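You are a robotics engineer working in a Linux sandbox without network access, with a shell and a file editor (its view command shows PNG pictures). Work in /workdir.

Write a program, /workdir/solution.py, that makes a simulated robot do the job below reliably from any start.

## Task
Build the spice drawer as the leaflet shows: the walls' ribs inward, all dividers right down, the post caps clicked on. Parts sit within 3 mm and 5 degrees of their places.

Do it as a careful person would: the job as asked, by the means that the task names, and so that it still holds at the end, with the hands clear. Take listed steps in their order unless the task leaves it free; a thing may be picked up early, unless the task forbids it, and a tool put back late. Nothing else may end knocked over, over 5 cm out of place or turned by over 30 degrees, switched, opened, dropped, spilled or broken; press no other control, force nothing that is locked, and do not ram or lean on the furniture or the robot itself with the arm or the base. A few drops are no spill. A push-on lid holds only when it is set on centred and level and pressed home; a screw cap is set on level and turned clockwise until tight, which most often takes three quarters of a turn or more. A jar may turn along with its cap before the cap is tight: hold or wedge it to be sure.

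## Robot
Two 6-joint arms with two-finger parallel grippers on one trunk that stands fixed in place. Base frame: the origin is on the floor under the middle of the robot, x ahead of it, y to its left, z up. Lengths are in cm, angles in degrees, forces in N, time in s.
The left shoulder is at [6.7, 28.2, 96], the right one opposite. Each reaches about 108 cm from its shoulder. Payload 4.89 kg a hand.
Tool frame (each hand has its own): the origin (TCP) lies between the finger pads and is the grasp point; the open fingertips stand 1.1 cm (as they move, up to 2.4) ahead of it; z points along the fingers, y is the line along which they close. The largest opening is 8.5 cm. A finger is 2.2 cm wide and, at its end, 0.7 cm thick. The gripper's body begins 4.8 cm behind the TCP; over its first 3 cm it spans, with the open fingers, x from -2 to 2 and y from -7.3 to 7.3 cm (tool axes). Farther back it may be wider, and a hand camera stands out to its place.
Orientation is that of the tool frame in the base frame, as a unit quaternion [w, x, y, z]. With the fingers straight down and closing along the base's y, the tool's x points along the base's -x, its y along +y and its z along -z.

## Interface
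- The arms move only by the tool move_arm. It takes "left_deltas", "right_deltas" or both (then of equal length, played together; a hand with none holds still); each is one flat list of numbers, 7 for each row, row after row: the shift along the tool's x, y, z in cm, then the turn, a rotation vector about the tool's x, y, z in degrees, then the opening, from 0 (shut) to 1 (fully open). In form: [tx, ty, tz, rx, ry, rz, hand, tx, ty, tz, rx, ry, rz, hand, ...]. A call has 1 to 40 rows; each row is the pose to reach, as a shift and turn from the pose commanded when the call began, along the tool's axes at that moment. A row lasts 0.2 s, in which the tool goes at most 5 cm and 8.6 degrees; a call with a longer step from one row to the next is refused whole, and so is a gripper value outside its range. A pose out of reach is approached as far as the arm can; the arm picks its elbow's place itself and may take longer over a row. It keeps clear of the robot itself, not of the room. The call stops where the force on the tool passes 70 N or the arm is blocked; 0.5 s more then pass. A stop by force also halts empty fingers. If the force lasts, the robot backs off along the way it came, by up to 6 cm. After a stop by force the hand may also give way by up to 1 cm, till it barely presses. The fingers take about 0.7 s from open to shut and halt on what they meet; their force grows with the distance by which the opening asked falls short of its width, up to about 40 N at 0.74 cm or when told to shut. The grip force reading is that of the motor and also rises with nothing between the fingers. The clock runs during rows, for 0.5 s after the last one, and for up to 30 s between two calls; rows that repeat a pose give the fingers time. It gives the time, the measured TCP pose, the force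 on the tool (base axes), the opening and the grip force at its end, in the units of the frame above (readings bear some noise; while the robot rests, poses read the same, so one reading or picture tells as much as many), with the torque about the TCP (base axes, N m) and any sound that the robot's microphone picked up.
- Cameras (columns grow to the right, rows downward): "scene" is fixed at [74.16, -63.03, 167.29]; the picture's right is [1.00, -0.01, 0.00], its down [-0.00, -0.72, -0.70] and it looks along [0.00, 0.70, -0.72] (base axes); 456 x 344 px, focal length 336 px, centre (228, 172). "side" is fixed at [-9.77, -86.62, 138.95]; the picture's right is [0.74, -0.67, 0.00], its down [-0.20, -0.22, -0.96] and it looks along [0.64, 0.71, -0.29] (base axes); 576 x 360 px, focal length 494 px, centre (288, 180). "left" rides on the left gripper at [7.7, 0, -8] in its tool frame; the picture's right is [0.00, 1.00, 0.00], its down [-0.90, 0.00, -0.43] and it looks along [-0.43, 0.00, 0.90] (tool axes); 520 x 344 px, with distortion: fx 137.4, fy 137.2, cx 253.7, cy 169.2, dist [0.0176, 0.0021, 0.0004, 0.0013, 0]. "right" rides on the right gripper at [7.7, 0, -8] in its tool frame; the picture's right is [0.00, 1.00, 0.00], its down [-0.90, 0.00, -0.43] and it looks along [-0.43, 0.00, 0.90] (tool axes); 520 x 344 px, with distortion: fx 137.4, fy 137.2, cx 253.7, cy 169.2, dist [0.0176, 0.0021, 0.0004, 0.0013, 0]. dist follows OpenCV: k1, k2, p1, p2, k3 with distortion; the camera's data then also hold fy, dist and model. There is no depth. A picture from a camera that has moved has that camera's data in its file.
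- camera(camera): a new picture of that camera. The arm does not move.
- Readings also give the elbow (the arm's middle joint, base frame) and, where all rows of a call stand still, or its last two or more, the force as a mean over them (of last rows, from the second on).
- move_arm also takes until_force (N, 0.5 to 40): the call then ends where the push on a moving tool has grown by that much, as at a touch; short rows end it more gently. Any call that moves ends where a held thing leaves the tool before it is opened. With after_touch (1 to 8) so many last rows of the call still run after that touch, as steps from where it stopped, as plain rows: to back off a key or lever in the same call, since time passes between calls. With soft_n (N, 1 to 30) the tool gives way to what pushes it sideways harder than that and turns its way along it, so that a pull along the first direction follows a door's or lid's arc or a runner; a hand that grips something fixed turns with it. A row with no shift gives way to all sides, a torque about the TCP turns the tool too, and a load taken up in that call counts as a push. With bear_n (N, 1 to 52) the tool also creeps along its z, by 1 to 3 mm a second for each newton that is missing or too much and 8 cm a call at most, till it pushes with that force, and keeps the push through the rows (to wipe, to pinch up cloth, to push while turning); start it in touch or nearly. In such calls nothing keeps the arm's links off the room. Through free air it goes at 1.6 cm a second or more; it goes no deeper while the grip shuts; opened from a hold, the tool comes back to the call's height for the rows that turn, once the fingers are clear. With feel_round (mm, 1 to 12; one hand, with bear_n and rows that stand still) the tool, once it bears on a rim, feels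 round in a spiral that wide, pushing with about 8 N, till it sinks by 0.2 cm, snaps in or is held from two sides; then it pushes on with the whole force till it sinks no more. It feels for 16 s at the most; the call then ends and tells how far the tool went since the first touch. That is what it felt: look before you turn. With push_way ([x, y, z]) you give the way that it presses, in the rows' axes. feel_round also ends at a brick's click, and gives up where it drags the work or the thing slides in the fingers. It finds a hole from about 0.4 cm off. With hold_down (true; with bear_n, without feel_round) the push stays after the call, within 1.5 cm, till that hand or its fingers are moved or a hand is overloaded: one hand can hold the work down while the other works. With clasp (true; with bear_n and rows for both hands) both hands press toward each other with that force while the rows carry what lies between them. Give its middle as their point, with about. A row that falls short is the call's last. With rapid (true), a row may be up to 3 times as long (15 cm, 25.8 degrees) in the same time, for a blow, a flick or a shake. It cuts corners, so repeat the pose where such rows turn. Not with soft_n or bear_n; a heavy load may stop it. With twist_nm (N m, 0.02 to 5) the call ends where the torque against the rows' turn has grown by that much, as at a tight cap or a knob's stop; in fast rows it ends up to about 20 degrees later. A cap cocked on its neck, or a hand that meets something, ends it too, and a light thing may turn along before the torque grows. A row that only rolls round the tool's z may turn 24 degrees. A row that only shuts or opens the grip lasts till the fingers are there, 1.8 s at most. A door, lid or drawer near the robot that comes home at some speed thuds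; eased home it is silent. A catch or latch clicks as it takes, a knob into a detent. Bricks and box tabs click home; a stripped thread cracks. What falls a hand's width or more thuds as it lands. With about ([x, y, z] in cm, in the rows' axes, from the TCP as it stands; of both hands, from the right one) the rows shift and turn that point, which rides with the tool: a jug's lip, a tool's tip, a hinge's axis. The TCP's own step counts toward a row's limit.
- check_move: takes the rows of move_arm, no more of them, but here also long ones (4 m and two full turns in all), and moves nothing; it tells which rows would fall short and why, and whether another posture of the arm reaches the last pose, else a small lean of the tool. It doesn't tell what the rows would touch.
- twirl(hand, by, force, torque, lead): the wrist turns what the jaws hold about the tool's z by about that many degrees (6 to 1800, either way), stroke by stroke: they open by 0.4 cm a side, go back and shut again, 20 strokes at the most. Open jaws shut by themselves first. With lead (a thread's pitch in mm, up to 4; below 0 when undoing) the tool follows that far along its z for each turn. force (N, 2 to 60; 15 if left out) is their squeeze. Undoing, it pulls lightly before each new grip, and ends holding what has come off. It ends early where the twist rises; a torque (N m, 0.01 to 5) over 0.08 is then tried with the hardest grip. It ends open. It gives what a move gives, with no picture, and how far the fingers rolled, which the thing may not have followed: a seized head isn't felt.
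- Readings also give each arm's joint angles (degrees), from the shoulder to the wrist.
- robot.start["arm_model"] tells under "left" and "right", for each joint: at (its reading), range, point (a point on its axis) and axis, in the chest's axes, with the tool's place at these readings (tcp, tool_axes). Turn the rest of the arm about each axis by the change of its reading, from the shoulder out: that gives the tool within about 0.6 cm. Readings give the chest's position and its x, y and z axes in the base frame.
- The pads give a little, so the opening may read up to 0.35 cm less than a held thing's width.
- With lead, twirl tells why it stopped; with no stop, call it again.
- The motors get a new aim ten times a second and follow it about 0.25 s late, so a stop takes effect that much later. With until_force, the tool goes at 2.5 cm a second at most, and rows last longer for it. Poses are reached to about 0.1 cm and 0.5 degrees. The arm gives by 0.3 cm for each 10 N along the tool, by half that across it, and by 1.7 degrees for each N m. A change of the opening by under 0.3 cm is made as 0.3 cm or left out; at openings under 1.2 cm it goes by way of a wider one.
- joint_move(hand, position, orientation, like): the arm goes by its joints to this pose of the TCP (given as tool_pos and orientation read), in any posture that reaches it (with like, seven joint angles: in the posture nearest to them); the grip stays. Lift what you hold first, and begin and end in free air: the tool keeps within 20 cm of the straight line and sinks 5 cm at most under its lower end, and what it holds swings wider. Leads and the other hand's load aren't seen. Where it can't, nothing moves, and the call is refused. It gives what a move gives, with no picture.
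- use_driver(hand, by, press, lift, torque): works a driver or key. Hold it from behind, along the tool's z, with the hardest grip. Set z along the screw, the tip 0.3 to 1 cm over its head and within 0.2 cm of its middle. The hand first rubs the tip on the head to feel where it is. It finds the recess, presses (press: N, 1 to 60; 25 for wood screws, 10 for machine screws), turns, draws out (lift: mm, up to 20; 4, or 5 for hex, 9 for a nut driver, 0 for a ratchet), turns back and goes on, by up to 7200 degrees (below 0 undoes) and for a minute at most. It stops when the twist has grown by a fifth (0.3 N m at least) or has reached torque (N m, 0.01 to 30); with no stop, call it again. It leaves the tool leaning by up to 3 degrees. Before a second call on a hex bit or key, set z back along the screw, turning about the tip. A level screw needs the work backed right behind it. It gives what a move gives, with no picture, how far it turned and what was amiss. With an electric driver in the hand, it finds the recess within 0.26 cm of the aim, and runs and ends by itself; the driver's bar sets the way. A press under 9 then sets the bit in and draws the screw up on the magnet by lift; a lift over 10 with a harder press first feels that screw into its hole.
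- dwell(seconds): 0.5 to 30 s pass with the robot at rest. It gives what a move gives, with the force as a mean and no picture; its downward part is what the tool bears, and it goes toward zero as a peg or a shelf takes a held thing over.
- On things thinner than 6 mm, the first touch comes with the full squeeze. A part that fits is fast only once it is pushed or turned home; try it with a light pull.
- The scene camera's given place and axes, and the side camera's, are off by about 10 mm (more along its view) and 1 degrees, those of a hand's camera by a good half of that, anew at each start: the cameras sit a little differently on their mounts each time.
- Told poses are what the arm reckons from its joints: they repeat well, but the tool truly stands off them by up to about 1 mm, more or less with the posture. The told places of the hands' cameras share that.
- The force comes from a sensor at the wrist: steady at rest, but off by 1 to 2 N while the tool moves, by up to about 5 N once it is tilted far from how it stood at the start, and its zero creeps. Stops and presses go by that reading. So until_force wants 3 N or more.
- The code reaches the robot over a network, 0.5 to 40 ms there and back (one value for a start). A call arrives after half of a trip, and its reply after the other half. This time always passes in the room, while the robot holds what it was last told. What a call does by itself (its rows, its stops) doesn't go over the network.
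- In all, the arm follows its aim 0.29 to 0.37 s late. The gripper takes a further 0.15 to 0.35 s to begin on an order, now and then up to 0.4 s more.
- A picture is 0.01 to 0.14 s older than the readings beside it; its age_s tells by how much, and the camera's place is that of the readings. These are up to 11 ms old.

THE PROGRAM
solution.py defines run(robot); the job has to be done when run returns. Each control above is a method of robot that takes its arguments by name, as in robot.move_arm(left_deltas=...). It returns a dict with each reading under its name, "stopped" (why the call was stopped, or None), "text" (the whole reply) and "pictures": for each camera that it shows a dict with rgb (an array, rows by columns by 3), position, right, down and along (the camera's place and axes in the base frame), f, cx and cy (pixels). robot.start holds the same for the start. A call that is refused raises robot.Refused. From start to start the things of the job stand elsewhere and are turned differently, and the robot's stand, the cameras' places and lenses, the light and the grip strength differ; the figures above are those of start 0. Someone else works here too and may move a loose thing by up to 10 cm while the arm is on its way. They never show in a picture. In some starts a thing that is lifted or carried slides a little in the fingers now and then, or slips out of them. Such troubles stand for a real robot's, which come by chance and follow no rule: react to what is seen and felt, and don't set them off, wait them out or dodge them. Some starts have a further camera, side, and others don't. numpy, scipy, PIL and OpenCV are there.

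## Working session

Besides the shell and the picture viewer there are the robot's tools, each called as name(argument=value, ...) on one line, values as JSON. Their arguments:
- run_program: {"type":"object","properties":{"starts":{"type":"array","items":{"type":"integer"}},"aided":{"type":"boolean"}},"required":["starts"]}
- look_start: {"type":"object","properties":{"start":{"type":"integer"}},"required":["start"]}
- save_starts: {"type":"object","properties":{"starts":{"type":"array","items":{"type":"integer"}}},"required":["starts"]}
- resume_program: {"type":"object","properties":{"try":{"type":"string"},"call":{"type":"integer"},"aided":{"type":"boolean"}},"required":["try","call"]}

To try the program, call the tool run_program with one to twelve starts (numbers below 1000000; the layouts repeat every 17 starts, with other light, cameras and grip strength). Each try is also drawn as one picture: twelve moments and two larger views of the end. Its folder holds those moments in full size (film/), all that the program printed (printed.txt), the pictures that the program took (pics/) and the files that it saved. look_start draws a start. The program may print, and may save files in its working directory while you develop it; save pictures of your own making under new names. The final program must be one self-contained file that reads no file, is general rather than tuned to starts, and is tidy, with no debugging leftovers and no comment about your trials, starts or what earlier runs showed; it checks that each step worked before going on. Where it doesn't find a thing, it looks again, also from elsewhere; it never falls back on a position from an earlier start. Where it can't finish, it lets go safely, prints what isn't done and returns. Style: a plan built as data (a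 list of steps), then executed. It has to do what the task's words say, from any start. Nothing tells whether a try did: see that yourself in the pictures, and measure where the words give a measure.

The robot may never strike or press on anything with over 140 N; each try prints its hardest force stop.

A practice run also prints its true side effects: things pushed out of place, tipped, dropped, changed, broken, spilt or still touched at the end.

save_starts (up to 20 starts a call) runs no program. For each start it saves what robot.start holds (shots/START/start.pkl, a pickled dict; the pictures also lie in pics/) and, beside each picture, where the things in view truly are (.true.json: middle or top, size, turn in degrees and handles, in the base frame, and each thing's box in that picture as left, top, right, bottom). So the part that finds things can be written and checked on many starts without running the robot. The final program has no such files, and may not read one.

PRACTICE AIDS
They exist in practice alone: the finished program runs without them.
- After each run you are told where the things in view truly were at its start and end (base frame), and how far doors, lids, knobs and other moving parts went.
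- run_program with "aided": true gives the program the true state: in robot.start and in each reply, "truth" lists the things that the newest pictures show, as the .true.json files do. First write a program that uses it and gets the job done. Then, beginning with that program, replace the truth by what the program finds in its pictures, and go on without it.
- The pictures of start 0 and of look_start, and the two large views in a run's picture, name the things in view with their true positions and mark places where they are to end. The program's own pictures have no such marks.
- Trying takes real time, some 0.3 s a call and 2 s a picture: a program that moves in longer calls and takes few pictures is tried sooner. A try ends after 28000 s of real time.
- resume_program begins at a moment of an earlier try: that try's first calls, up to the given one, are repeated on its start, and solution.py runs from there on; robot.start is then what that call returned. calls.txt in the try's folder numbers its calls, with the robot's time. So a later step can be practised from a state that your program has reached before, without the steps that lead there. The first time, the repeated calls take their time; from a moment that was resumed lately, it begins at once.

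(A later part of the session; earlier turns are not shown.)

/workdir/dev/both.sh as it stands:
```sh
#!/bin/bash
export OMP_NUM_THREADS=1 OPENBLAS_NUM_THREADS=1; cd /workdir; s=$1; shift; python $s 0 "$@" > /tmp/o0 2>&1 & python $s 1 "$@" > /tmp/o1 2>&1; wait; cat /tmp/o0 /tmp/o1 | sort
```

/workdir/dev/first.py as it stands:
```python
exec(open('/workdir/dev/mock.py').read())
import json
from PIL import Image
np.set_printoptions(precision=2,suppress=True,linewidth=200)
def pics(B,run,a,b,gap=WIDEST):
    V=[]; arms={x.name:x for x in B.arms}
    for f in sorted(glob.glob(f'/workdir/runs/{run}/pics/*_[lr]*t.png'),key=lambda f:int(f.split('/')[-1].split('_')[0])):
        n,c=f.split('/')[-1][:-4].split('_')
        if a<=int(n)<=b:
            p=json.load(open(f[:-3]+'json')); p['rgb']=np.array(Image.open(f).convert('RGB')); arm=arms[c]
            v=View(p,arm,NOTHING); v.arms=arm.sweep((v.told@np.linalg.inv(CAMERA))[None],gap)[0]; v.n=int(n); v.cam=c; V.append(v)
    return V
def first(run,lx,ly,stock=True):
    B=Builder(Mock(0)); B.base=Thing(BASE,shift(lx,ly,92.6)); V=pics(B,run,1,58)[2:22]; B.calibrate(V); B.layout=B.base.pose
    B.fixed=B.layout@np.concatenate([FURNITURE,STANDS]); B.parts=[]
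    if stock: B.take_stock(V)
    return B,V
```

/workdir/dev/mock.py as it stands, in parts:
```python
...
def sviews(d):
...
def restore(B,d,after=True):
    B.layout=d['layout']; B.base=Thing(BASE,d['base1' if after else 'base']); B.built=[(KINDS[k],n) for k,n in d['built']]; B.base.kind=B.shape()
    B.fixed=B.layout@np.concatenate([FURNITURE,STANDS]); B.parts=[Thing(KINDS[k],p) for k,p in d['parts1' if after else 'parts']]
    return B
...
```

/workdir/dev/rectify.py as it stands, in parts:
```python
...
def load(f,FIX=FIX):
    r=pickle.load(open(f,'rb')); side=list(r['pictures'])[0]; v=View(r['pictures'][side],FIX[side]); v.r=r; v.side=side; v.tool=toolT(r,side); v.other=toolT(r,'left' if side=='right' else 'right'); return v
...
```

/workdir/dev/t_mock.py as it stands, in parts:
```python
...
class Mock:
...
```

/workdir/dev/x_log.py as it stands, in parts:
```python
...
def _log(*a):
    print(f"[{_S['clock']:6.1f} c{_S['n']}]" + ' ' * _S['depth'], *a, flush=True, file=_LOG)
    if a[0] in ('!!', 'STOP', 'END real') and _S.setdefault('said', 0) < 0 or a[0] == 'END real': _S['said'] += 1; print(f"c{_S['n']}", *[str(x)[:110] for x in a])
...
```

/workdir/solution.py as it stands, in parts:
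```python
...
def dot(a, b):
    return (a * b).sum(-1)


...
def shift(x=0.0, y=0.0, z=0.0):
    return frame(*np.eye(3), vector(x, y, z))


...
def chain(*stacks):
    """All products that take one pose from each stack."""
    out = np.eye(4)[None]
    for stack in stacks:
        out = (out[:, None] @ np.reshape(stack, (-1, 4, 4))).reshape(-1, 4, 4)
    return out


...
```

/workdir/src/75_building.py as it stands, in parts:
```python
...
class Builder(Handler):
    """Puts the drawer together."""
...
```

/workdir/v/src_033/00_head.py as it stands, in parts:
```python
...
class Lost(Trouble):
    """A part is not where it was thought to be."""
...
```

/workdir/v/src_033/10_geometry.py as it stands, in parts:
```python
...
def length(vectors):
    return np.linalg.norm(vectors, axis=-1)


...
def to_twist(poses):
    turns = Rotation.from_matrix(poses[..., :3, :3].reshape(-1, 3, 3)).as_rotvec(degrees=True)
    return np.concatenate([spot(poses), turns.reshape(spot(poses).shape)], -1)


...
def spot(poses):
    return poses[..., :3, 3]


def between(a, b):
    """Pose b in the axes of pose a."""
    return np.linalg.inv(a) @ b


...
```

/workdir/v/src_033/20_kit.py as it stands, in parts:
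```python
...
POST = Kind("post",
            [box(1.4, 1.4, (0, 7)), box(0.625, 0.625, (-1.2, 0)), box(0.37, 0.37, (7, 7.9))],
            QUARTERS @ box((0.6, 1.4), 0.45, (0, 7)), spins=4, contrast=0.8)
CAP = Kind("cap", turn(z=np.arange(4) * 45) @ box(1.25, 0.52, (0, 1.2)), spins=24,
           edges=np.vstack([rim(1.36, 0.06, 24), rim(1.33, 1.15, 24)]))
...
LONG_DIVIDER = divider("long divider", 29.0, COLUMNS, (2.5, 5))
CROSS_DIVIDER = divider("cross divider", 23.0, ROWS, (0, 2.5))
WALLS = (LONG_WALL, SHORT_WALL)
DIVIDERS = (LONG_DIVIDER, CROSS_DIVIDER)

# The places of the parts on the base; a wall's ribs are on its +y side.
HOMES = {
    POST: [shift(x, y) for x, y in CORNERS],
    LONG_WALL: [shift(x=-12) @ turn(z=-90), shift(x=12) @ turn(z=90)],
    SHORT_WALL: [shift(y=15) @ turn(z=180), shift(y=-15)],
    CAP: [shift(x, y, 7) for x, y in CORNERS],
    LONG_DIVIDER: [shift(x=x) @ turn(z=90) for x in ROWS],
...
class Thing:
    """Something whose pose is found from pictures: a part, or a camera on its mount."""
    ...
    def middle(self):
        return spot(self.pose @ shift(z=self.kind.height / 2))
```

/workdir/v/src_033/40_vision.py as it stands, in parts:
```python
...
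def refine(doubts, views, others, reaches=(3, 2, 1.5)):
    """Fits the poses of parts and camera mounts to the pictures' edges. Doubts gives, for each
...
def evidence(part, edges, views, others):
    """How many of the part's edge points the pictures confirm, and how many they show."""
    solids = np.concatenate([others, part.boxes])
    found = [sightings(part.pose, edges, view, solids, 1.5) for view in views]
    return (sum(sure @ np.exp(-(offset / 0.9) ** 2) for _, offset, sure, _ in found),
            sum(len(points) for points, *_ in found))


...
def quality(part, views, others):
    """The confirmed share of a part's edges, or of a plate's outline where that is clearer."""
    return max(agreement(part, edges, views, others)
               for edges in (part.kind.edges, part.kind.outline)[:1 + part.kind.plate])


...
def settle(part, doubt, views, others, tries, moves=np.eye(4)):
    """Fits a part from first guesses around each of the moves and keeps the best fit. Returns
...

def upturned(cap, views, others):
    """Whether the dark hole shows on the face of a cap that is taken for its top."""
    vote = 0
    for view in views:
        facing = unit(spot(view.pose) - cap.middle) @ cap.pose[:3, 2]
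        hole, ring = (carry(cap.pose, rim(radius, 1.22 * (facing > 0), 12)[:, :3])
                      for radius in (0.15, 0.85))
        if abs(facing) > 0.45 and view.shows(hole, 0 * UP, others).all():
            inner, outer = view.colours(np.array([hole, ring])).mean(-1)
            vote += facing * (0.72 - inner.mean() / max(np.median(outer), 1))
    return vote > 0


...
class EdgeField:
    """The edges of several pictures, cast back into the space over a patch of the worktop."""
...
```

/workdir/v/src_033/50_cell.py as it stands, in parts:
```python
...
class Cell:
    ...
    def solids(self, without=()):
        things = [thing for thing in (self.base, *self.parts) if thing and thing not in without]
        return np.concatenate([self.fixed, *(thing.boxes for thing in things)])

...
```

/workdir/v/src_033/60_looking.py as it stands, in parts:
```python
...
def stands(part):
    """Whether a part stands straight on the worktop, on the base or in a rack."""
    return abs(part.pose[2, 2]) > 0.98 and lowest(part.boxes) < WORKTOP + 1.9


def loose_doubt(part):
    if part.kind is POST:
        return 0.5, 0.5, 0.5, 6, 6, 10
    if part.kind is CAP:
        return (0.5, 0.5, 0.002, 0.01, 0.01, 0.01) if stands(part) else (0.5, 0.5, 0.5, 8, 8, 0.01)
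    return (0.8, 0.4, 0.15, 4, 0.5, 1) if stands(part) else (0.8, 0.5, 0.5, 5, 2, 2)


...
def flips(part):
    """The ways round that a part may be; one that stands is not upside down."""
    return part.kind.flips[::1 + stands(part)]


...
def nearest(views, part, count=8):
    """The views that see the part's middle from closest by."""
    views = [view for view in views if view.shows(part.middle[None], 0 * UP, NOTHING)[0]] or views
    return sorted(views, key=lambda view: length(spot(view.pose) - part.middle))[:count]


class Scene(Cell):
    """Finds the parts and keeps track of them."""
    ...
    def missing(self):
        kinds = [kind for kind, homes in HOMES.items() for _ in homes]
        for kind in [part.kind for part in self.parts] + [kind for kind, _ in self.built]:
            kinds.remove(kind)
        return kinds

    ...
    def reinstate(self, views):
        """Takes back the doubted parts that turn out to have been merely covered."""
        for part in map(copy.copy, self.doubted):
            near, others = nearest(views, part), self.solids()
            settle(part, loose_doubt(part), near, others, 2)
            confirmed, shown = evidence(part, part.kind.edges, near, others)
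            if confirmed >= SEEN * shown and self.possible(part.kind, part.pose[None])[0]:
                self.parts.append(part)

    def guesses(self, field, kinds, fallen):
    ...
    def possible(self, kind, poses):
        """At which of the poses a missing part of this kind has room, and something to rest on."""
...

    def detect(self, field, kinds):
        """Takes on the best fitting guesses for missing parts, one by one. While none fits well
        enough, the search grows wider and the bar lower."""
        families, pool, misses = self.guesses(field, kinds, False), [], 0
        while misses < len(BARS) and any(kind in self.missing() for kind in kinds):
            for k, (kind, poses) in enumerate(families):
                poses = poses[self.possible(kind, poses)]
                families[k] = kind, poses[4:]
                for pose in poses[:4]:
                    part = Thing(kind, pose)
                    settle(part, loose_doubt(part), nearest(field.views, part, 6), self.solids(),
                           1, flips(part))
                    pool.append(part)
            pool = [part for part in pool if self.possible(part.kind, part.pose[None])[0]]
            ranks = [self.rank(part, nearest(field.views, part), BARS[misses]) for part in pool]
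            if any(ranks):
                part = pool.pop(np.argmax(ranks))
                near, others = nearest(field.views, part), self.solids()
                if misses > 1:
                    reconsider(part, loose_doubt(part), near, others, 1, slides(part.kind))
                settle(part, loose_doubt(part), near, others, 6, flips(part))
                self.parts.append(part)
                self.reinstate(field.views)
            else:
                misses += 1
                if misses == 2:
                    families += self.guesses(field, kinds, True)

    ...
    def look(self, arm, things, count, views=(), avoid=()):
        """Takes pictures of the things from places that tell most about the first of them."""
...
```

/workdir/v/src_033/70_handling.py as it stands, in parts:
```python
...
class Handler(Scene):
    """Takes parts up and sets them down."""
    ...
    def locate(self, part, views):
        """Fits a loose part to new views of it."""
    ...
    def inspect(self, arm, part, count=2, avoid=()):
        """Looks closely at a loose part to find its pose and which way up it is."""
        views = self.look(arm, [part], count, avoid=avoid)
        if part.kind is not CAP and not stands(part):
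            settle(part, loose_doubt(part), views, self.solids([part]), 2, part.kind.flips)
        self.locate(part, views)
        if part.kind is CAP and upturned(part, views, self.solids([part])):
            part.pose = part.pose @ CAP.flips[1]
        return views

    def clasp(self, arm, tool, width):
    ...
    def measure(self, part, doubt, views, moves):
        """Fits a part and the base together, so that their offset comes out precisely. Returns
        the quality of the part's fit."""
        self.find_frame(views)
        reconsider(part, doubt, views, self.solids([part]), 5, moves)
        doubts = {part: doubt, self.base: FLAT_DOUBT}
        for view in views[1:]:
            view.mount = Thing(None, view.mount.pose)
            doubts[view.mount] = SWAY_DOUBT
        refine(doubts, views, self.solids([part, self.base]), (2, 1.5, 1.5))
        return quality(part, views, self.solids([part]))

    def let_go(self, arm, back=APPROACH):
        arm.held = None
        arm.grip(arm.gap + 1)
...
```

```bash
cd /workdir; export OMP_NUM_THREADS=1 OPENBLAS_NUM_THREADS=1; cat /tmp/ed.py; cat build.sh; python - <<'E'
def sub(f,a,b):
    s=open(f).read(); assert s.count(a)==1,(f,a,s.count(a)); open(f,'w').write(s.replace(a,b))
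sub('src/20_kit.py','''DIVIDERS = (LONG_DIVIDER, CROSS_DIVIDER)
''','''DIVIDERS = (LONG_DIVIDER, CROSS_DIVIDER)
FELLOWS = dict([WALLS, WALLS[::-1], DIVIDERS, DIVIDERS[::-1]])
''')
sub('src/40_vision.py','''def upturned(cap, views, others):''','''def footing(post, views, others):
    """How much the views speak for a post's being the right way up, and not upside down. The
    edges of its round peg show less well than those of its square one."""
    heights = POST.edges[:, 2]
    pegs = [(POST.edges[heights < -0.01], 0.2), (POST.edges[heights > POST.height + 0.01], 0.11)]
    upright, flipped = (sum(np.dot(evidence(Thing(POST, pose), edges, views, others), (1, -share))
                            for edges, share in pegs) for pose in post.pose @ POST.flips)
    return upright - flipped


def upturned(cap, views, others):''')
sub('src/60_looking.py','''    def detect(self, field, kinds):''','''    def sized(self, part, views):
        """The part, or else its longer or shorter fellow, if that fits better in its place."""
        kind, others = FELLOWS.get(part.kind), self.solids()
        if kind not in self.missing():
            return part
        rival = Thing(kind, part.pose)
        settle(rival, loose_doubt(rival), views, others, 2, chain(shift(x=[-3, 3]), flips(rival)))
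        gain = np.subtract(*(evidence(fit, fit.kind.edges, views, others) for fit in (rival, part)))
        return rival if gain @ (1, -0.25) > 0 and self.possible(kind, rival.pose[None])[0] else part

    def detect(self, field, kinds):''')
sub('src/60_looking.py','''                self.parts.append(part)
                self.reinstate(field.views)''','''                self.parts.append(self.sized(part, near))
                self.reinstate(field.views)''')
sub('src/70_handling.py','''        views = self.look(arm, [part], count, avoid=avoid)
        if part.kind is not CAP and not stands(part):
            settle(part, loose_doubt(part), views, self.solids([part]), 2, part.kind.flips)
        self.locate(part, views)
        if part.kind is CAP and upturned(part, views, self.solids([part])):
            part.pose = part.pose @ CAP.flips[1]
        return views
''','''        views, others = self.look(arm, [part], count, avoid=avoid), self.solids([part])
        if part.kind.plate and not stands(part):
            settle(part, loose_doubt(part), views, others, 2, part.kind.flips)
        self.locate(part, views)
        if part.kind is POST and not stands(part):
            for _ in range(4):
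                if abs(footing(part, views, others)) < 6:
                    views = self.look(arm, [part], 1, views, avoid)
            if footing(part, views, others) < 0:
                part.pose = part.pose @ POST.flips[1]
        if part.kind is CAP and upturned(part, views, others):
            part.pose = part.pose @ CAP.flips[1]
        return views
''')
sub('src/70_handling.py','''        refine(doubts, views, self.solids([part, self.base]), (2, 1.5, 1.5))
        return quality''','''        refine(doubts, views, self.solids([part, self.base]), (2, 1.5, 1.5))
        if part.kind is POST and footing(part, views, self.solids([part])) < -4:
            part.pose = part.pose @ POST.flips[1]
            raise Lost("a post is upside down")
        return quality''')
E
./build.sh; awk 'length>100' solution.py; cat src/50_cell.py; cat src/00_head.py
```

```text
def sub(f,a,b):
    s=open(f).read(); assert s.count(a)==1,(f,a,s.count(a)); open(f,'w').write(s.replace(a,b))
def span(f,a,b,new):
    s=open(f).read(); assert s.count(a)==1,(f,a); i=s.index(a); j=s.index(b,i+1) if b else len(s); open(f,'w').write(s[:i]+new+s[j:])
#!/bin/bash
# build.sh [dev files...]
cd /workdir; python - "$@" <<'P'
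import sys,glob
fs=sorted(glob.glob('src/*.py'))+sys.argv[1:]
open('solution.py','w').write('\n\n\n'.join(open(f).read().strip('\n') for f in fs)+'\n')
P
python -m py_compile solution.py; wc -l solution.py
2122 solution.py
# ------------------------------------------------------------------------------------ moving

class Cell:
    """The robot and what it knows to stand around it."""

    def __init__(self, robot):
        self.robot = robot
        self.arms = [Arm(robot, "left"), Arm(robot, "right")]
        self.parts, self.base, self.layout = [], None, None
        self.fixed = np.array([box((50, 150), 200, (0, WORKTOP + 10)),
                               box((75, 150), 200, (WORKTOP + 50, 250))])
        self.random = np.random.default_rng(0)

    def other(self, arm):
        return self.arms[self.arms[0] is arm]

    def solids(self, without=()):
        things = [thing for thing in (self.base, *self.parts) if thing and thing not in without]
        return np.concatenate([self.fixed, *(thing.boxes for thing in things)])

    def sweep(self, arm, poses):
        """The boxes of the arm, its hand and its load at each of the tool poses."""
        if not arm.held:
            return arm.sweep(poses, arm.opening)
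        load = poses[:, None] @ arm.hold @ arm.held.kind.solids
        return np.concatenate([arm.sweep(poses, arm.gap), load], 1)

    def room(self, arm, poses, alone=False):
        """The arm's distance from everything else at each pose; -1 where it cannot get."""
        others = [self.solids([arm.held])]
        if not alone:
            others.append(swollen(self.other(arm).boxes(), 1.5))
        free = clearance(self.sweep(arm, poses), np.concatenate(others))
        return np.where(arm.posture(poses)[1], free, -1)

    def park(self, arm):
        berth = shift(48, 50 * arm.side, WORKTOP + 26) @ turn(y=-15) @ DOWN
        if length(spot(arm.aim) - spot(berth)) > 1:
            self.follow_route(arm, berth)

    def make_way(self, arm, poses):
        """Parks the other arm if it is idle and stands where this one is going."""
        other = self.other(arm)
        if not other.held and clearance(self.sweep(arm, poses), other.boxes(), 5).min() < 4:
            self.park(other)

    def waypoints(self, arm, ends, count):
        """Free poses above, behind and between the two ends of a way."""
        backs, ups = grid((0, -4, -10), (3, 6, 9, 13))
        near = [*chain(shift(backs, 0, ups), ends), *chain(ends, shift(z=[-4, -9]))]
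        first, last = arm.posture(ends)[0]
        shares = self.random.uniform(-0.4, 1.4, (count, 1)).clip(0, 1)
        angles = first + shares * (last - first)
        angles[:, 3:5] *= self.random.uniform(0, 1.2, (count, 1)).clip(0, 1)
        back, up = (-4, 14) if arm.held and count < 100 else (-20, 24)
        offsets = self.random.uniform((back, -12, -3), (4, 12, up), (count, 3))
        poses = np.concatenate([near, shift(*offsets.T) @ arm.skeleton(angles)[0]])
        if arm.held:
            x, y, _ = spot(between(self.layout, poses @ arm.hold)).T
            inland = (x > min(x[0] - 1, -15)) & (abs(y) < max(abs(y[0]) + 1, 42))
            poses = poses[inland]
        return poses[self.room(arm, poses) > 0.5]

    def route(self, arm, goal, count):
        """The rows of a free way to the goal through a roadmap, or None."""
        ends = np.array([arm.aim, goal])
        nodes = np.concatenate([ends, self.waypoints(arm, ends, count)]) if count else ends
        angles, slack = arm.posture(nodes)[0], self.room(arm, ends) - 0.15
        cost = 2 + np.maximum(length(spot(nodes)[:, None] - spot(nodes)) / 4.5,
                              length(angles[:, None, 3:] - angles[:, 3:]) * 7.3)

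        def leg(i, j, shares):
            return arm.skeleton(angles[i] + shares[:, None] * (angles[j] - angles[i]))[0]

        def passable(i, j):
            poses = leg(i, j, np.linspace(0, 1, int(4 * cost[i, j])))
            away = length(spot(poses)[:, None] - spot(ends))
            return (self.room(arm, poses) > np.minimum((slack + 0.1 * away).min(1), 1.5)).all()

        checked = set()
        for _ in range(4 * count + 1):
            before = shortest_path(cost, indices=1, return_predecessors=True)[1]
            if before[0] < 0:
                return None
            legs = [(0, before[0])]
            while legs[-1][1] != 1:
                legs.append((legs[-1][1], before[legs[-1][1]]))
            for i, j in legs:
                if (i, j) not in checked and not passable(i, j):
                    cost[i, j] = cost[j, i] = np.inf
                    break
                checked.add((i, j))
            else:
                pace, fine = 0.75 if arm.held else 1, np.linspace(0, 1, 40)
                return np.concatenate([leg(i, j, eased(leg(i, j, fine), pace)) for i, j in legs])
        return None

    def follow_route(self, arm, goal, counts=(0, 30, 100, 250, 400)):
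        for count in counts if self.room(arm, goal[None])[0] > 0 else ():
            rows = self.route(arm, goal, count)
            if rows is not None:
                return arm.glide(rows)
        raise NoWay(f"the {arm.name} arm has no free way")

    def travel(self, arm, goal, **options):
        """Takes the tool through free air to the goal, with the other arm out of the way."""
        first, last = arm.posture(np.array([arm.aim, goal]))[0]
        poses = arm.skeleton(np.linspace(first, last, 8))[0]
        self.make_way(arm, chain(shift(z=[0, 6]), poses))
        try:
            self.follow_route(arm, goal, **options)
        except NoWay:
            if self.other(arm).held:
                raise
            self.park(self.other(arm))
            self.follow_route(arm, goal, **options)

    def back_out(self, arm, distance=5):
        """Draws the hand straight back or up, whichever leaves it more room."""
        steps = np.linspace(0.2, 1, 5) * distance
        ways = [arm.aim @ shift(z=-steps), shift(z=steps) @ arm.aim,
                shift(-0.5 * steps, 0, steps) @ arm.aim, shift(x=-steps) @ arm.aim]
        rooms = np.array([self.room(arm, way) for way in ways])
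        way = ways[np.argmax(rooms.mean(1) + 3 * rooms.min(1) - np.arange(4) * 0.3)]
        arm.feel(way[-1], 25)
"""Builds the spice drawer with two arms and their hand cameras.

Every solid is a set of boxes; the same boxes serve to keep clear of things, to tell what
hides what, and to give the edges that are fitted to the pictures. Lengths are in cm, angles
in degrees, forces in N. The plan is a list of steps at the end of the file.
"""
import contextlib
import copy
import re

import cv2
import numpy as np
from scipy import sparse
from scipy.optimize import linear_sum_assignment
from scipy.sparse.csgraph import shortest_path
from scipy.spatial.transform import Rotation
from scipy.special import expit


class Trouble(Exception):
    """A step did not work out."""


class Lost(Trouble):
    """A part is not where it was thought to be."""


class NoWay(Trouble):
    """An arm cannot get to a pose."""


# A search or a fit that is left with nothing to work on counts as trouble, too.
SETBACKS = (Trouble, ValueError, IndexError, cv2.error)
```

```bash
cd /workdir; export OMP_NUM_THREADS=1 OPENBLAS_NUM_THREADS=1; python - <<'E'
exec(open('/tmp/ed.py').read())
sub('src/70_handling.py','''        if part.kind.plate and not stands(part):
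            settle(part, loose_doubt(part), views, others''','''        if part.kind is not CAP and not stands(part):
            settle(part, loose_doubt(part), views, others''')
E
./build.sh; cat dev/t_stock.py; cat dev/load.py; cat > /tmp/t_186.py <<'E'
exec(open('/workdir/dev/first.py').read())
if sys.argv[1]=='0':
    B,V=first('044_start186',77.3,-7)
    for p in B.parts: print(p.kind.name,p.middle,to_twist(between(B.layout,p.pose)),round(quality(p,nearest(V,p),B.solids([p])),2))
else:
    B,V0=first('044_start188',82.3,-7)
    p=[p for p in B.parts if p.kind is POST and p.middle[1]<-40][0]
    V={v.n:v for v in pics(B,'044_start188',250,290,gap=3.8)}; others=B.solids([p])
    for ns in ([255,257],[255,257,259]):
        W=[V[n] for n in ns]; q=Thing(POST,p.pose); settle(q,loose_doubt(q),W,others,3); print('z188',ns,footing(q,W,others))
    for ns,z in (([266,268,270],2.5),([278,279,282],0)):
        W=[V[n] for n in ns]; q=Thing(POST,B.layout@HOMES[POST][3]@shift(z=z)); print('z188',settle(q,(.4,.4,.4,2,2,2),W,others,6),ns,footing(q,W,others))
E
dev/both.sh /tmp/t_186.py
```

```text
2122 solution.py
exec(open('/workdir/dev/load.py').read()); exec(open('/workdir/dev/surv.py').read())
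for n in map(int,sys.argv[1:]):
    d,V,base=calibrated(n); t=time.time()
    S=Scene(Dummy); S.base=base; S.layout=base.pose; S.fixed=base.pose@np.concatenate([FURNITURE,STANDS]); S.take_stock(V)
    out=''
    for p in S.parts:
        e=length(truth_err(p,d)); q=quality(p,nearest(V,p),S.solids([p])); out+=f' {p.kind.name[0]}{p.kind.name[-1]}{q*100:.0f}'+(f'!{e:.1f}' if e>.3 and p.kind is not CAP else '')
        if p.kind in WALLS and (p.pose[1,1]>0)!=(p.kind is LONG_WALL): out+='FLIP'
        if p.pose[2,2]<-.1: out+='UPSIDE'
    print(n,out,[k.name for k in S.missing()],round(time.time()-t),flush=True)
    pickle.dump(([(p.kind.name,p.pose) for p in S.parts],base.pose),open(f'/workdir/v/stock{n}.pkl','wb'))
import glob,sys,pickle,time,json
import numpy as np
from PIL import Image
np.set_printoptions(precision=2,suppress=True,linewidth=170)
for _f in sorted(glob.glob(__import__('os').environ.get('SRC','/workdir/src')+'/*.py')): exec(compile(open(_f).read(),_f,'exec'))
cap [ 66.49 -49.32  91.6 ] [-10.85 -42.33  -1.62   0.     0.    -0.01] 0.66
cap [ 96.04 -17.59  91.6 ] [ 18.7  -10.6   -1.62   0.     0.    -0.01] 0.61
cap [71.08 34.34 91.6 ] [-6.26 41.33 -1.62  0.    0.   -0.01] 0.7
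cap [95.86  0.02 91.6 ] [18.52  7.   -1.62  0.    0.   -0.01] 0.7
cross divider [ 84.36 -32.04  94.1 ] [  7.02 -25.05  -1.02   0.14   0.03  -0.06] 0.57
cross divider [ 84.37 -28.43  94.06] [  7.03 -21.42  -1.06   0.64   0.04  -0.03] 0.55
cross divider [ 84.4  -39.29  94.11] [  7.05 -32.33  -1.01  -0.78   0.1   -0.06] 0.54
cross divider [ 84.45 -35.92  94.08] [  7.1  -29.19  -1.03  -5.94   0.14  -0.16] 0.53
long divider [84.35 14.49 93.98] [ 7.01 21.45 -1.14 -0.42  0.09 -0.06] 0.65
long divider [84.35 21.76 93.98] [ 7.01 28.81 -1.13  1.54 -0.02 -0.13] 0.65
long divider [84.75 18.14 93.97] [ 7.42 25.18 -1.15  1.05 -0.08 -0.33] 0.7
long wall [84.32 25.32 95.07] [ 6.98 32.31 -1.05  0.04  0.05 -0.06] 0.74
long wall [84.33 28.91 95.08] [ 6.98 35.89 -1.04 -0.01  0.1  -0.05] 0.74
post [ 62.68 -27.69  95.56] [-14.63 -20.7   -0.56   0.06  -0.39  -6.09] 0.49
post [ 68.28 -43.91  95.6 ] [ -9.04 -36.92  -0.52  -0.22  -0.24  71.77] 0.5
post [63.83 23.99 95.97] [-13.5   30.95  -0.15  -0.35  -0.11  -0.53] 0.67
post [68.68 18.13 95.16] [-10.54  24.84  -0.39  22.21  29.27  88.24] 0.68
short wall [ 84.3  -42.87  95.03] [   6.95  -35.89   -1.09   -0.14   -0.01 -179.98] 0.53
short wall [ 84.35 -46.43  94.98] [   7.    -39.42   -1.14   -0.17    0.54 -180.  ] 0.51
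z188 0.38690811573975004 [266, 268, 270] -7.6281731986134895
z188 0.5119320354983018 [278, 279, 282] -2.125657731889306
z188 [255, 257, 259] 9.915053113121452
z188 [255, 257] 8.580475541388505
```

```bash
cd /workdir; cat > /tmp/t_sz.py <<'E'
exec(open('/workdir/dev/first.py').read())
_sized=Scene.sized; LOG=[]
def sized(s,part,views):
    o=_sized(s,part,views)
    if part.kind.plate and FELLOWS[part.kind] in s.missing(): LOG.append(('SWAP ' if o is not part else '')+part.kind.name[:1]+part.kind.name[-1:]+('' if stands(part) else '_fallen'))
    return o
Scene.sized=sized
jobs=[]
for f in sorted(glob.glob('/workdir/runs/0[234]*/s*.pkl')):
    if f[14:17] in ('020','021','022'): continue
    d=pickle.load(open(f,'rb')); K=lambda P:[k for k,_ in P if KINDS[k].plate]
    if 'parts1' not in d: continue
    new=[(k,p) for k,p in d['parts1'] if KINDS[k].plate and not any(k==kk and length(spot(p)-spot(pp))<1.5 for kk,pp in d['parts'])]
    if new and (d['parts'] or d['built'] or f[14:17] in ('037','041')): jobs.append(f)
print(len(jobs))
for f in jobs[int(sys.argv[1])::2]:
    d=pickle.load(open(f,'rb')); V=sviews(d); B=restore(Builder(Mock(0)),d); ref=[p for p in B.parts if p.kind.plate]
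    B.parts=[p for p in B.parts if not p.kind.plate or any(p.kind.name==kk and length(spot(p.pose)-spot(pp))<1.5 for kk,pp in d['parts'])]
    if not d['parts'] and not d['built']: B.parts=[]
    middle=spot(B.layout)[:2]; LOG.clear(); t=time.time()
    B.detect(EdgeField(V,middle-(26,58),middle+(24,52),known=B.solids()[len(B.fixed):]),WALLS+DIVIDERS)
    got=[p for p in B.parts if p.kind.plate]
    bad=[(p.kind.name,p.middle.round(1).tolist()) for p in ref if not any(q.kind is p.kind and length(q.middle-p.middle)<0.6 for q in got)]
    print(f[14:],len(ref),len(got),'DIFF' if bad else 'same',bad,LOG if any('SWAP' in l or 'fallen' in l for l in LOG) else len(LOG),round(time.time()-t),flush=True)
E
time timeout 570 dev/both.sh /tmp/t_sz.py; cat /tmp/o0 /tmp/o1 | wc -l
```

```text
32
real	9m30.009s
user	0m0.004s
sys	0m0.003s
```

```bash
cd /workdir; sleep 120; pgrep -f t_sz.py; cat /tmp/o0 /tmp/o1
```

```text
102
023_start127/s0394.pkl 8 8 same [] 0 6
024_start131/s0525.pkl 9 8 DIFF [('cross divider', [83.3, -11.2, 95.6]), ('short wall', [64.0, -10.7, 95.8])] 0 65
024_start131/s0726.pkl 7 6 DIFF [('cross divider', [101.9, 19.6, 90.7])] 0 78
024_start132/s0501.pkl 9 9 same [] 0 37
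024_start133/s0656.pkl 6 6 DIFF [('long divider', [78.0, 13.1, 100.0])] 0 43
024_start134/s0431.pkl 11 11 same [] 0 37
024_start134/s0912.pkl 7 6 DIFF [('long divider', [74.9, 8.2, 97.0])] 0 40
024_start134/s1205.pkl 2 1 DIFF [('cross divider', [78.9, -16.2, 93.0])] 0 27
024_start135/s0760.pkl 6 6 same [] 0 32
024_start136/s0711.pkl 6 6 same [] 0 29
024_start136/s1258.pkl 1 0 DIFF [('cross divider', [90.2, 9.8, 97.6])] 0 23
026_start138/s0473.pkl 10 10 DIFF [('long wall', [58.9, 37.8, 95.1])] 0 56
026_start139/s0473.pkl 9 9 same [] 0 6
026_start139/s1012.pkl 6 6 same [] 0 6
026_start140/s0574.pkl 9 9 same [] 0 7
026_start141/s0615.pkl 7 7 same [] 0 6
026_start142/s0814.pkl 2 2 same [] 0 40
102
024_start131/s0348.pkl 11 11 same [] 0 50
024_start131/s0646.pkl 7 6 DIFF [('cross divider', [101.7, 20.3, 90.8])] 0 84
024_start132/s0394.pkl 10 10 same [] 0 38
024_start132/s0800.pkl 6 6 same [] 0 5
024_start134/s0361.pkl 10 10 same [] 0 54
024_start134/s0532.pkl 11 11 same [] 0 42
024_start134/s1115.pkl 3 2 DIFF [('cross divider', [79.4, -17.8, 95.3])] 0 29
024_start135/s0351.pkl 10 10 same [] 0 40
024_start135/s1001.pkl 1 0 DIFF [('cross divider', [70.4, -15.9, 101.1])] 0 30
024_start136/s0952.pkl 2 1 DIFF [('cross divider', [74.0, 9.8, 98.7])] 0 38
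026_start137/s0706.pkl 8 7 DIFF [('short wall', [63.8, 27.0, 94.6])] 0 54
026_start139/s0383.pkl 10 10 same [] 0 47
026_start139/s0917.pkl 7 7 same [] 0 35
```

```bash
cd /workdir; pkill -f t_sz.py; sed -i "s/    if new and (d\['parts'\] or d\['built'\] or f\[14:17\] in ('037','041')): jobs.append(f)/    if new and not d['parts'] and not d['built'] and f[14:17] in ('027','037','041'): jobs.append(f)/" /tmp/t_sz.py; time dev/both.sh /tmp/t_sz.py; cat dev/x_drop.py
```

```text
027_start143/s0046.pkl 11 11 same [] 5 21
027_start144/s0046.pkl 11 11 same [] 6 54
027_start145/s0046.pkl 11 11 same [] 6 24
027_start146/s0046.pkl 11 11 same [] 9 26
027_start147/s0046.pkl 11 11 same [] 5 33
027_start148/s0046.pkl 11 11 same [] 8 35
037_start149/s0046.pkl 11 11 same [] 7 66
037_start2020/s0046.pkl 11 11 same [] 5 85
037_start2045/s0046.pkl 11 11 same [] 6 31
037_start2078/s0046.pkl 11 11 same [] 5 90
037_start2107/s0046.pkl 11 11 same [] 8 71
037_start2116/s0046.pkl 10 10 same [] 6 100
041_start175/s0046.pkl 11 11 same [] 5 24
041_start176/s0046.pkl 11 11 same [] 6 52
041_start177/s0046.pkl 11 11 same [] 5 31
041_start178/s0046.pkl 11 11 same [] 6 49
041_start179/s0046.pkl 11 11 same [] 6 109
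041_start180/s0046.pkl 11 11 same [] 5 20
041_start181/s0046.pkl 11 11 same [] 5 30
041_start182/s0044.pkl 11 11 same [] 8 24
041_start183/s0046.pkl 11 11 same [] 5 25
041_start184/s0046.pkl 11 11 same [] 5 22
22
22
_DROP = dict(rng=None, left=None, arm=None, done=set())
_P = {CAP: 0.04, POST: 0.0, LONG_WALL: 0.2, SHORT_WALL: 0.25, LONG_DIVIDER: 0.4, CROSS_DIVIDER: 0.4}
_seize0 = Handler.seize
def _seize(s, arm, part, *a):
    _seize0(s, arm, part, *a)
    if _DROP['rng'] is None: _DROP['rng'] = np.random.default_rng(int(abs(s.layout[:2, 3]).sum() * 1e5) % 99991)
    rng = _DROP['rng']; key = (part.kind.name, len(s.built))
    if key not in _DROP['done'] and rng.random() < _P[part.kind]:
        _DROP.update(left=int(rng.uniform(4, 20) if rng.random() < 0.85 else rng.uniform(20, 32)), arm=arm)
    _DROP['done'].add(key)
Handler.seize = _seize
def _move(r, k):
    arm = _DROP['arm']; name = arm and arm.name + '_deltas'
    if name in k and _DROP['left'] is not None:
        rows = np.reshape(k[name], (-1, 7)); at = _DROP['left']
        if not arm.held: _DROP['left'] = None
        elif at >= len(rows): _DROP['left'] -= len(rows)
        else:
            _DROP['left'] = None
            rows = np.vstack([rows, rows[-1:], rows[-1:]])[:at + 3][:40]; rows[at:, 6] = min((arm.gap + (1.6 if arm.held.kind is POST else 0.7)) / 8.5, 1)
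            o = dict(r.move_arm(**{name: rows.ravel().tolist()})); o['stopped'] = 'DROP: the held thing left the tool'
            return o
    return r.move_arm(**k)
_attempt = Builder.attempt
def _att(s, action, *details):
    stuck, n = 0, 0
    while True:
        mark = (len(s.built), len(_DROP['done']))
        try:
            if n: s.recover(stray=stuck > 0)
            return action(s, *details)
        except Trouble:
            n += 1; stuck = stuck + 1 if mark == (len(s.built), len(_DROP['done'])) else 0
            if stuck > 2: raise
Builder.attempt = _att
real	9m23.541s
user	16m43.692s
sys	0m6.827s
```

```bash
cd /workdir; cat > dev/x_flip.py <<'E'
_FL = dict(n=0, part=None)
_insp0, _foot0 = Handler.inspect, footing
def _insp(s, arm, part, *a):
    views = _insp0(s, arm, part, *a)
    if part.kind is POST:
        _log('footing', len(views), round(_foot0(part, views, s.solids([part])), 1))
        if not stands(part) and _FL['part'] is None and _FL['n'] < 2: _FL['part'] = part; _FL['n'] += 1
        if _FL['part'] is part: part.pose = part.pose @ POST.flips[1]; _log('FLIPPED')
    return views
Handler.inspect = _insp
def footing(post, views, others):
    o = _foot0(post, views, others); up = [sys._getframe(k).f_code.co_name for k in range(1, 6)]
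    if up[0] == 'measure':
        _log('footing', round(o, 1), up[2])
        if _FL['part'] is post and 'leave' not in up:
            if _FL['n'] == 1 and 'hover' in up: return 0
            if _FL['n'] == 1 or o < -4: _FL['part'] = None; return min(o, -5)
    return o
PLAN = PLAN[:3]
E
./build.sh dev/x_log.py dev/x_flip.py
```

```text
2267 solution.py
```

run_program(starts=[188,148,149,186])

```text
start 188: the program ran to its end; ended at 925 s after 431 calls; force stops 0; side effects: none; picture: runs/045_start188/film.png
truly, at the start (base frame, cm): corner post middle [67.1, 11.4, 93.3], turned -138.0 degrees; corner post middle [73.1, -27.9, 92.7], turned -71.0 degrees; corner post middle [69.8, 31.4, 95.5], turned -74.0 degrees; corner post middle [68.0, -45.3, 92.4], turned 0.0 degrees; long wall middle [89.3, 25.6, 95.1], turned 0.0 degrees; short wall middle [89.3, -43.3, 95.1], turned 180.0 degrees; long wall middle [89.3, 29.2, 95.1], turned 0.0 degrees; short wall middle [89.3, -46.9, 95.1], turned 180.0 degrees; long divider middle [89.3, 14.5, 94.1], turned 0.0 degrees; long divider middle [89.3, 18.1, 94.1], turned 0.0 degrees; long divider middle [89.3, 21.7, 94.1], turned 0.0 degrees; cross divider middle [89.3, -28.5, 94.1], turned 0.0 degrees; cross divider middle [89.3, -32.1, 94.1], turned 0.0 degrees; cross divider middle [89.3, -35.7, 94.1], turned 0.0 degrees; cross divider middle [89.3, -39.3, 94.1], turned 0.0 degrees; post cap middle [78.8, 38.2, 91.6], turned 70.0 degrees
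truly, at the end (base frame, cm): corner post middle [70.3, -22.0, 95.9], turned -90.0 degrees; corner post middle [94.3, -22.0, 95.9], turned 91.0 degrees; corner post middle [70.3, 8.0, 95.9], turned -90.0 degrees; corner post middle [94.3, 8.0, 95.9], turned 91.0 degrees; long wall middle [89.3, 25.6, 95.1], turned 0.0 degrees; short wall middle [89.3, -43.3, 95.1], turned 180.0 degrees; long wall middle [89.3, 29.2, 95.1], turned 0.0 degrees; short wall middle [89.3, -46.9, 95.1], turned 180.0 degrees; long divider middle [89.3, 14.5, 94.1], turned 0.0 degrees; long divider middle [89.3, 18.1, 94.1], turned 0.0 degrees; long divider middle [89.3, 21.7, 94.1], turned 0.0 degrees; cross divider middle [89.3, -28.5, 94.1], turned 0.0 degrees; cross divider middle [89.3, -32.1, 94.1], turned 0.0 degrees; cross divider middle [89.3, -35.7, 94.1], turned 0.0 degrees; cross divider middle [89.3, -39.3, 94.1], turned 0.0 degrees; post cap middle [78.8, 38.2, 91.6], turned 70.0 degrees
Looking round to go on, as a post is upside down.
Looking round to go on, as a post is upside down.
c431 END real 1185 pics 154

start 148: the program ran to its end; ended at 845 s after 403 calls; force stops 0; side effects: none; picture: runs/045_start148/film.png
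truly, at the start (base frame, cm): corner post middle [66.7, 33.4, 95.5], turned -40.0 degrees; corner post middle [75.2, -13.3, 92.4], turned 79.0 degrees; corner post middle [68.8, 44.0, 95.9], turned -90.0 degrees; corner post middle [69.0, -27.4, 92.4], turned 30.0 degrees; long wall middle [89.3, 45.7, 95.1], turned 0.0 degrees; short wall middle [89.3, -23.3, 95.1], turned -180.0 degrees; long wall middle [89.3, 49.3, 95.1], turned 0.0 degrees; short wall middle [89.3, -26.9, 95.1], turned -180.0 degrees; long divider middle [89.3, 34.5, 94.1], turned 0.0 degrees; long divider middle [89.3, 38.1, 94.1], turned 0.0 degrees; long divider middle [89.3, 41.7, 94.1], turned 0.0 degrees; cross divider middle [89.3, -8.5, 94.1], turned 0.0 degrees; cross divider middle [89.4, -12.1, 94.1], turned 0.0 degrees; cross divider middle [89.4, -15.9, 94.1], turned 0.0 degrees; cross divider middle [89.3, -19.3, 94.1], turned 0.0 degrees; post cap middle [75.8, 54.3, 91.6], turned -42.0 degrees
truly, at the end (base frame, cm): corner post middle [70.3, 28.0, 95.9], turned -90.0 degrees; corner post middle [70.3, -2.0, 95.9], turned 91.0 degrees; corner post middle [94.3, 28.0, 95.9], turned 0.0 degrees; corner post middle [94.3, -2.0, 95.9], turned 180.0 degrees; long wall middle [89.3, 45.7, 95.1], turned 0.0 degrees; short wall middle [89.3, -23.3, 95.1], turned -180.0 degrees; long wall middle [89.3, 49.3, 95.1], turned 0.0 degrees; short wall middle [89.3, -26.9, 95.1], turned -180.0 degrees; long divider middle [89.3, 34.5, 94.1], turned 0.0 degrees; long divider middle [89.3, 38.1, 94.1], turned 0.0 degrees; long divider middle [89.3, 41.7, 94.1], turned 0.0 degrees; cross divider middle [89.3, -8.5, 94.1], turned 0.0 degrees; cross divider middle [89.4, -12.1, 94.1],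 turned 0.0 degrees; cross divider middle [89.4, -15.7, 94.1], turned 0.0 degrees; cross divider middle [89.3, -19.3, 94.1], turned 0.0 degrees; post cap middle [75.8, 54.3, 91.6], turned -42.0 degrees
Looking round to go on, as a post is upside down.
Looking round to go on, as a post is upside down.
c403 END real 1029 pics 142

start 149: the program ran to its end; ended at 854 s after 388 calls; force stops 0; side effects: none; picture: runs/045_start149/film.png
truly, at the start (base frame, cm): corner post middle [71.3, 36.3, 92.4], turned -91.0 degrees; corner post middle [63.8, -11.5, 95.9], turned -90.0 degrees; corner post middle [63.8, 44.0, 95.9], turned -90.0 degrees; corner post middle [64.5, -22.0, 95.5], turned 73.0 degrees; long wall middle [84.3, 45.6, 95.1], turned 0.0 degrees; short wall middle [84.3, -23.3, 95.1], turned 180.0 degrees; long wall middle [84.3, 49.2, 95.1], turned 0.0 degrees; short wall middle [84.3, -26.9, 95.1], turned 180.0 degrees; long divider middle [84.3, 34.5, 94.1], turned 0.0 degrees; long divider middle [84.5, 38.0, 94.1], turned 0.0 degrees; long divider middle [84.3, 41.7, 94.1], turned 0.0 degrees; cross divider middle [84.3, -8.5, 94.1], turned 0.0 degrees; cross divider middle [84.3, -12.1, 94.1], turned 0.0 degrees; cross divider middle [84.3, -15.7, 94.1], turned 0.0 degrees; cross divider middle [84.3, -19.3, 94.1], turned 0.0 degrees; post cap middle [68.5, -32.7, 91.6], turned -41.0 degrees
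truly, at the end (base frame, cm): corner post middle [89.3, -2.0, 95.9], turned -179.0 degrees; corner post middle [65.3, 27.9, 95.9], turned -180.0 degrees; corner post middle [65.3, -2.0, 95.9], turned 180.0 degrees; corner post middle [89.3, 28.0, 95.9], turned 91.0 degrees; long wall middle [84.3, 45.6, 95.1], turned 0.0 degrees; short wall middle [84.3, -23.3, 95.1], turned 180.0 degrees; long wall middle [84.3, 49.2, 95.1], turned 0.0 degrees; short wall middle [84.3, -26.9, 95.1], turned 180.0 degrees; long divider middle [84.3, 34.5, 94.1], turned 0.0 degrees; long divider middle [84.5, 38.0, 94.1], turned 0.0 degrees; long divider middle [84.3, 41.7, 94.1], turned 0.0 degrees; cross divider middle [84.3, -8.5, 94.1], turned 0.0 degrees; cross divider middle [84.3, -12.1, 94.1], turned 0.0 degrees; cross divider middle [84.3, -15.7, 94.1], turned 0.0 degrees; cross divider middle [84.3, -19.3, 94.1], turned 0.0 degrees; post cap middle [68.5, -32.7, 91.6], turned -41.0 degrees
Looking round to go on, as a post is upside down.
Looking round to go on, as a post is upside down.
c388 END real 1088 pics 138

start 186: the program ran to its end; ended at 1141 s after 528 calls; force stops 0; side effects: none; picture: runs/045_start186/film.png
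truly, at the start (base frame, cm): corner post middle [68.6, 18.1, 95.1], turned 92.0 degrees; corner post middle [62.6, -27.8, 95.5], turned 174.0 degrees; corner post middle [63.8, 24.0, 95.9], turned -90.0 degrees; corner post middle [68.2, -44.0, 95.5], turned 163.0 degrees; long wall middle [84.3, 25.6, 95.1], turned 0.0 degrees; short wall middle [84.3, -43.3, 95.1], turned 180.0 degrees; long wall middle [84.3, 29.2, 95.1], turned 0.0 degrees; short wall middle [84.3, -46.9, 95.1], turned 180.0 degrees; long divider middle [84.3, 14.5, 94.1], turned 0.0 degrees; long divider middle [84.7, 18.1, 94.1], turned 0.0 degrees; long divider middle [84.3, 21.7, 94.1], turned 0.0 degrees; cross divider middle [84.3, -28.5, 94.1], turned 0.0 degrees; cross divider middle [84.3, -32.1, 94.1], turned 0.0 degrees; cross divider middle [84.3, -35.7, 94.1], turned 0.0 degrees; cross divider middle [84.3, -39.3, 94.1], turned 0.0 degrees; post cap middle [71.1, 34.3, 91.6], turned 131.0 degrees
truly, at the end (base frame, cm): corner post middle [89.3, 8.0, 95.9], turned 0.0 degrees; corner post middle [65.3, -22.0, 95.9], turned 180.0 degrees; corner post middle [65.3, 8.0, 95.9], turned -179.0 degrees; corner post middle [89.3, -22.1, 95.9], turned -179.0 degrees; long wall middle [84.3, 25.6, 95.1], turned 0.0 degrees; short wall middle [84.3, -43.3, 95.1], turned 180.0 degrees; long wall middle [84.3, 29.2, 95.1], turned 0.0 degrees; short wall middle [84.3, -46.9, 95.1], turned 180.0 degrees; long divider middle [84.3, 14.5, 94.1], turned 0.0 degrees; long divider middle [84.7, 18.1, 94.1], turned 0.0 degrees; long divider middle [84.3, 21.7, 94.1], turned 0.0 degrees; cross divider middle [84.3, -28.5, 94.1], turned 0.0 degrees; cross divider middle [84.3, -32.1, 94.1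], turned 0.0 degrees; cross divider middle [84.3, -35.7, 94.1], turned 0.0 degrees; cross divider middle [84.3, -39.3, 94.1], turned 0.0 degrees; post cap middle [71.1, 34.3, 91.6], turned 131.0 degrees
Looking round to go on, as a cap slipped out of the right hand.
Looking round to go on, as a post is upside down.
Looking round to go on, as a post is upside down.
Looking round to go on, as a post is upside down.
c528 END real 1401 pics 194
```

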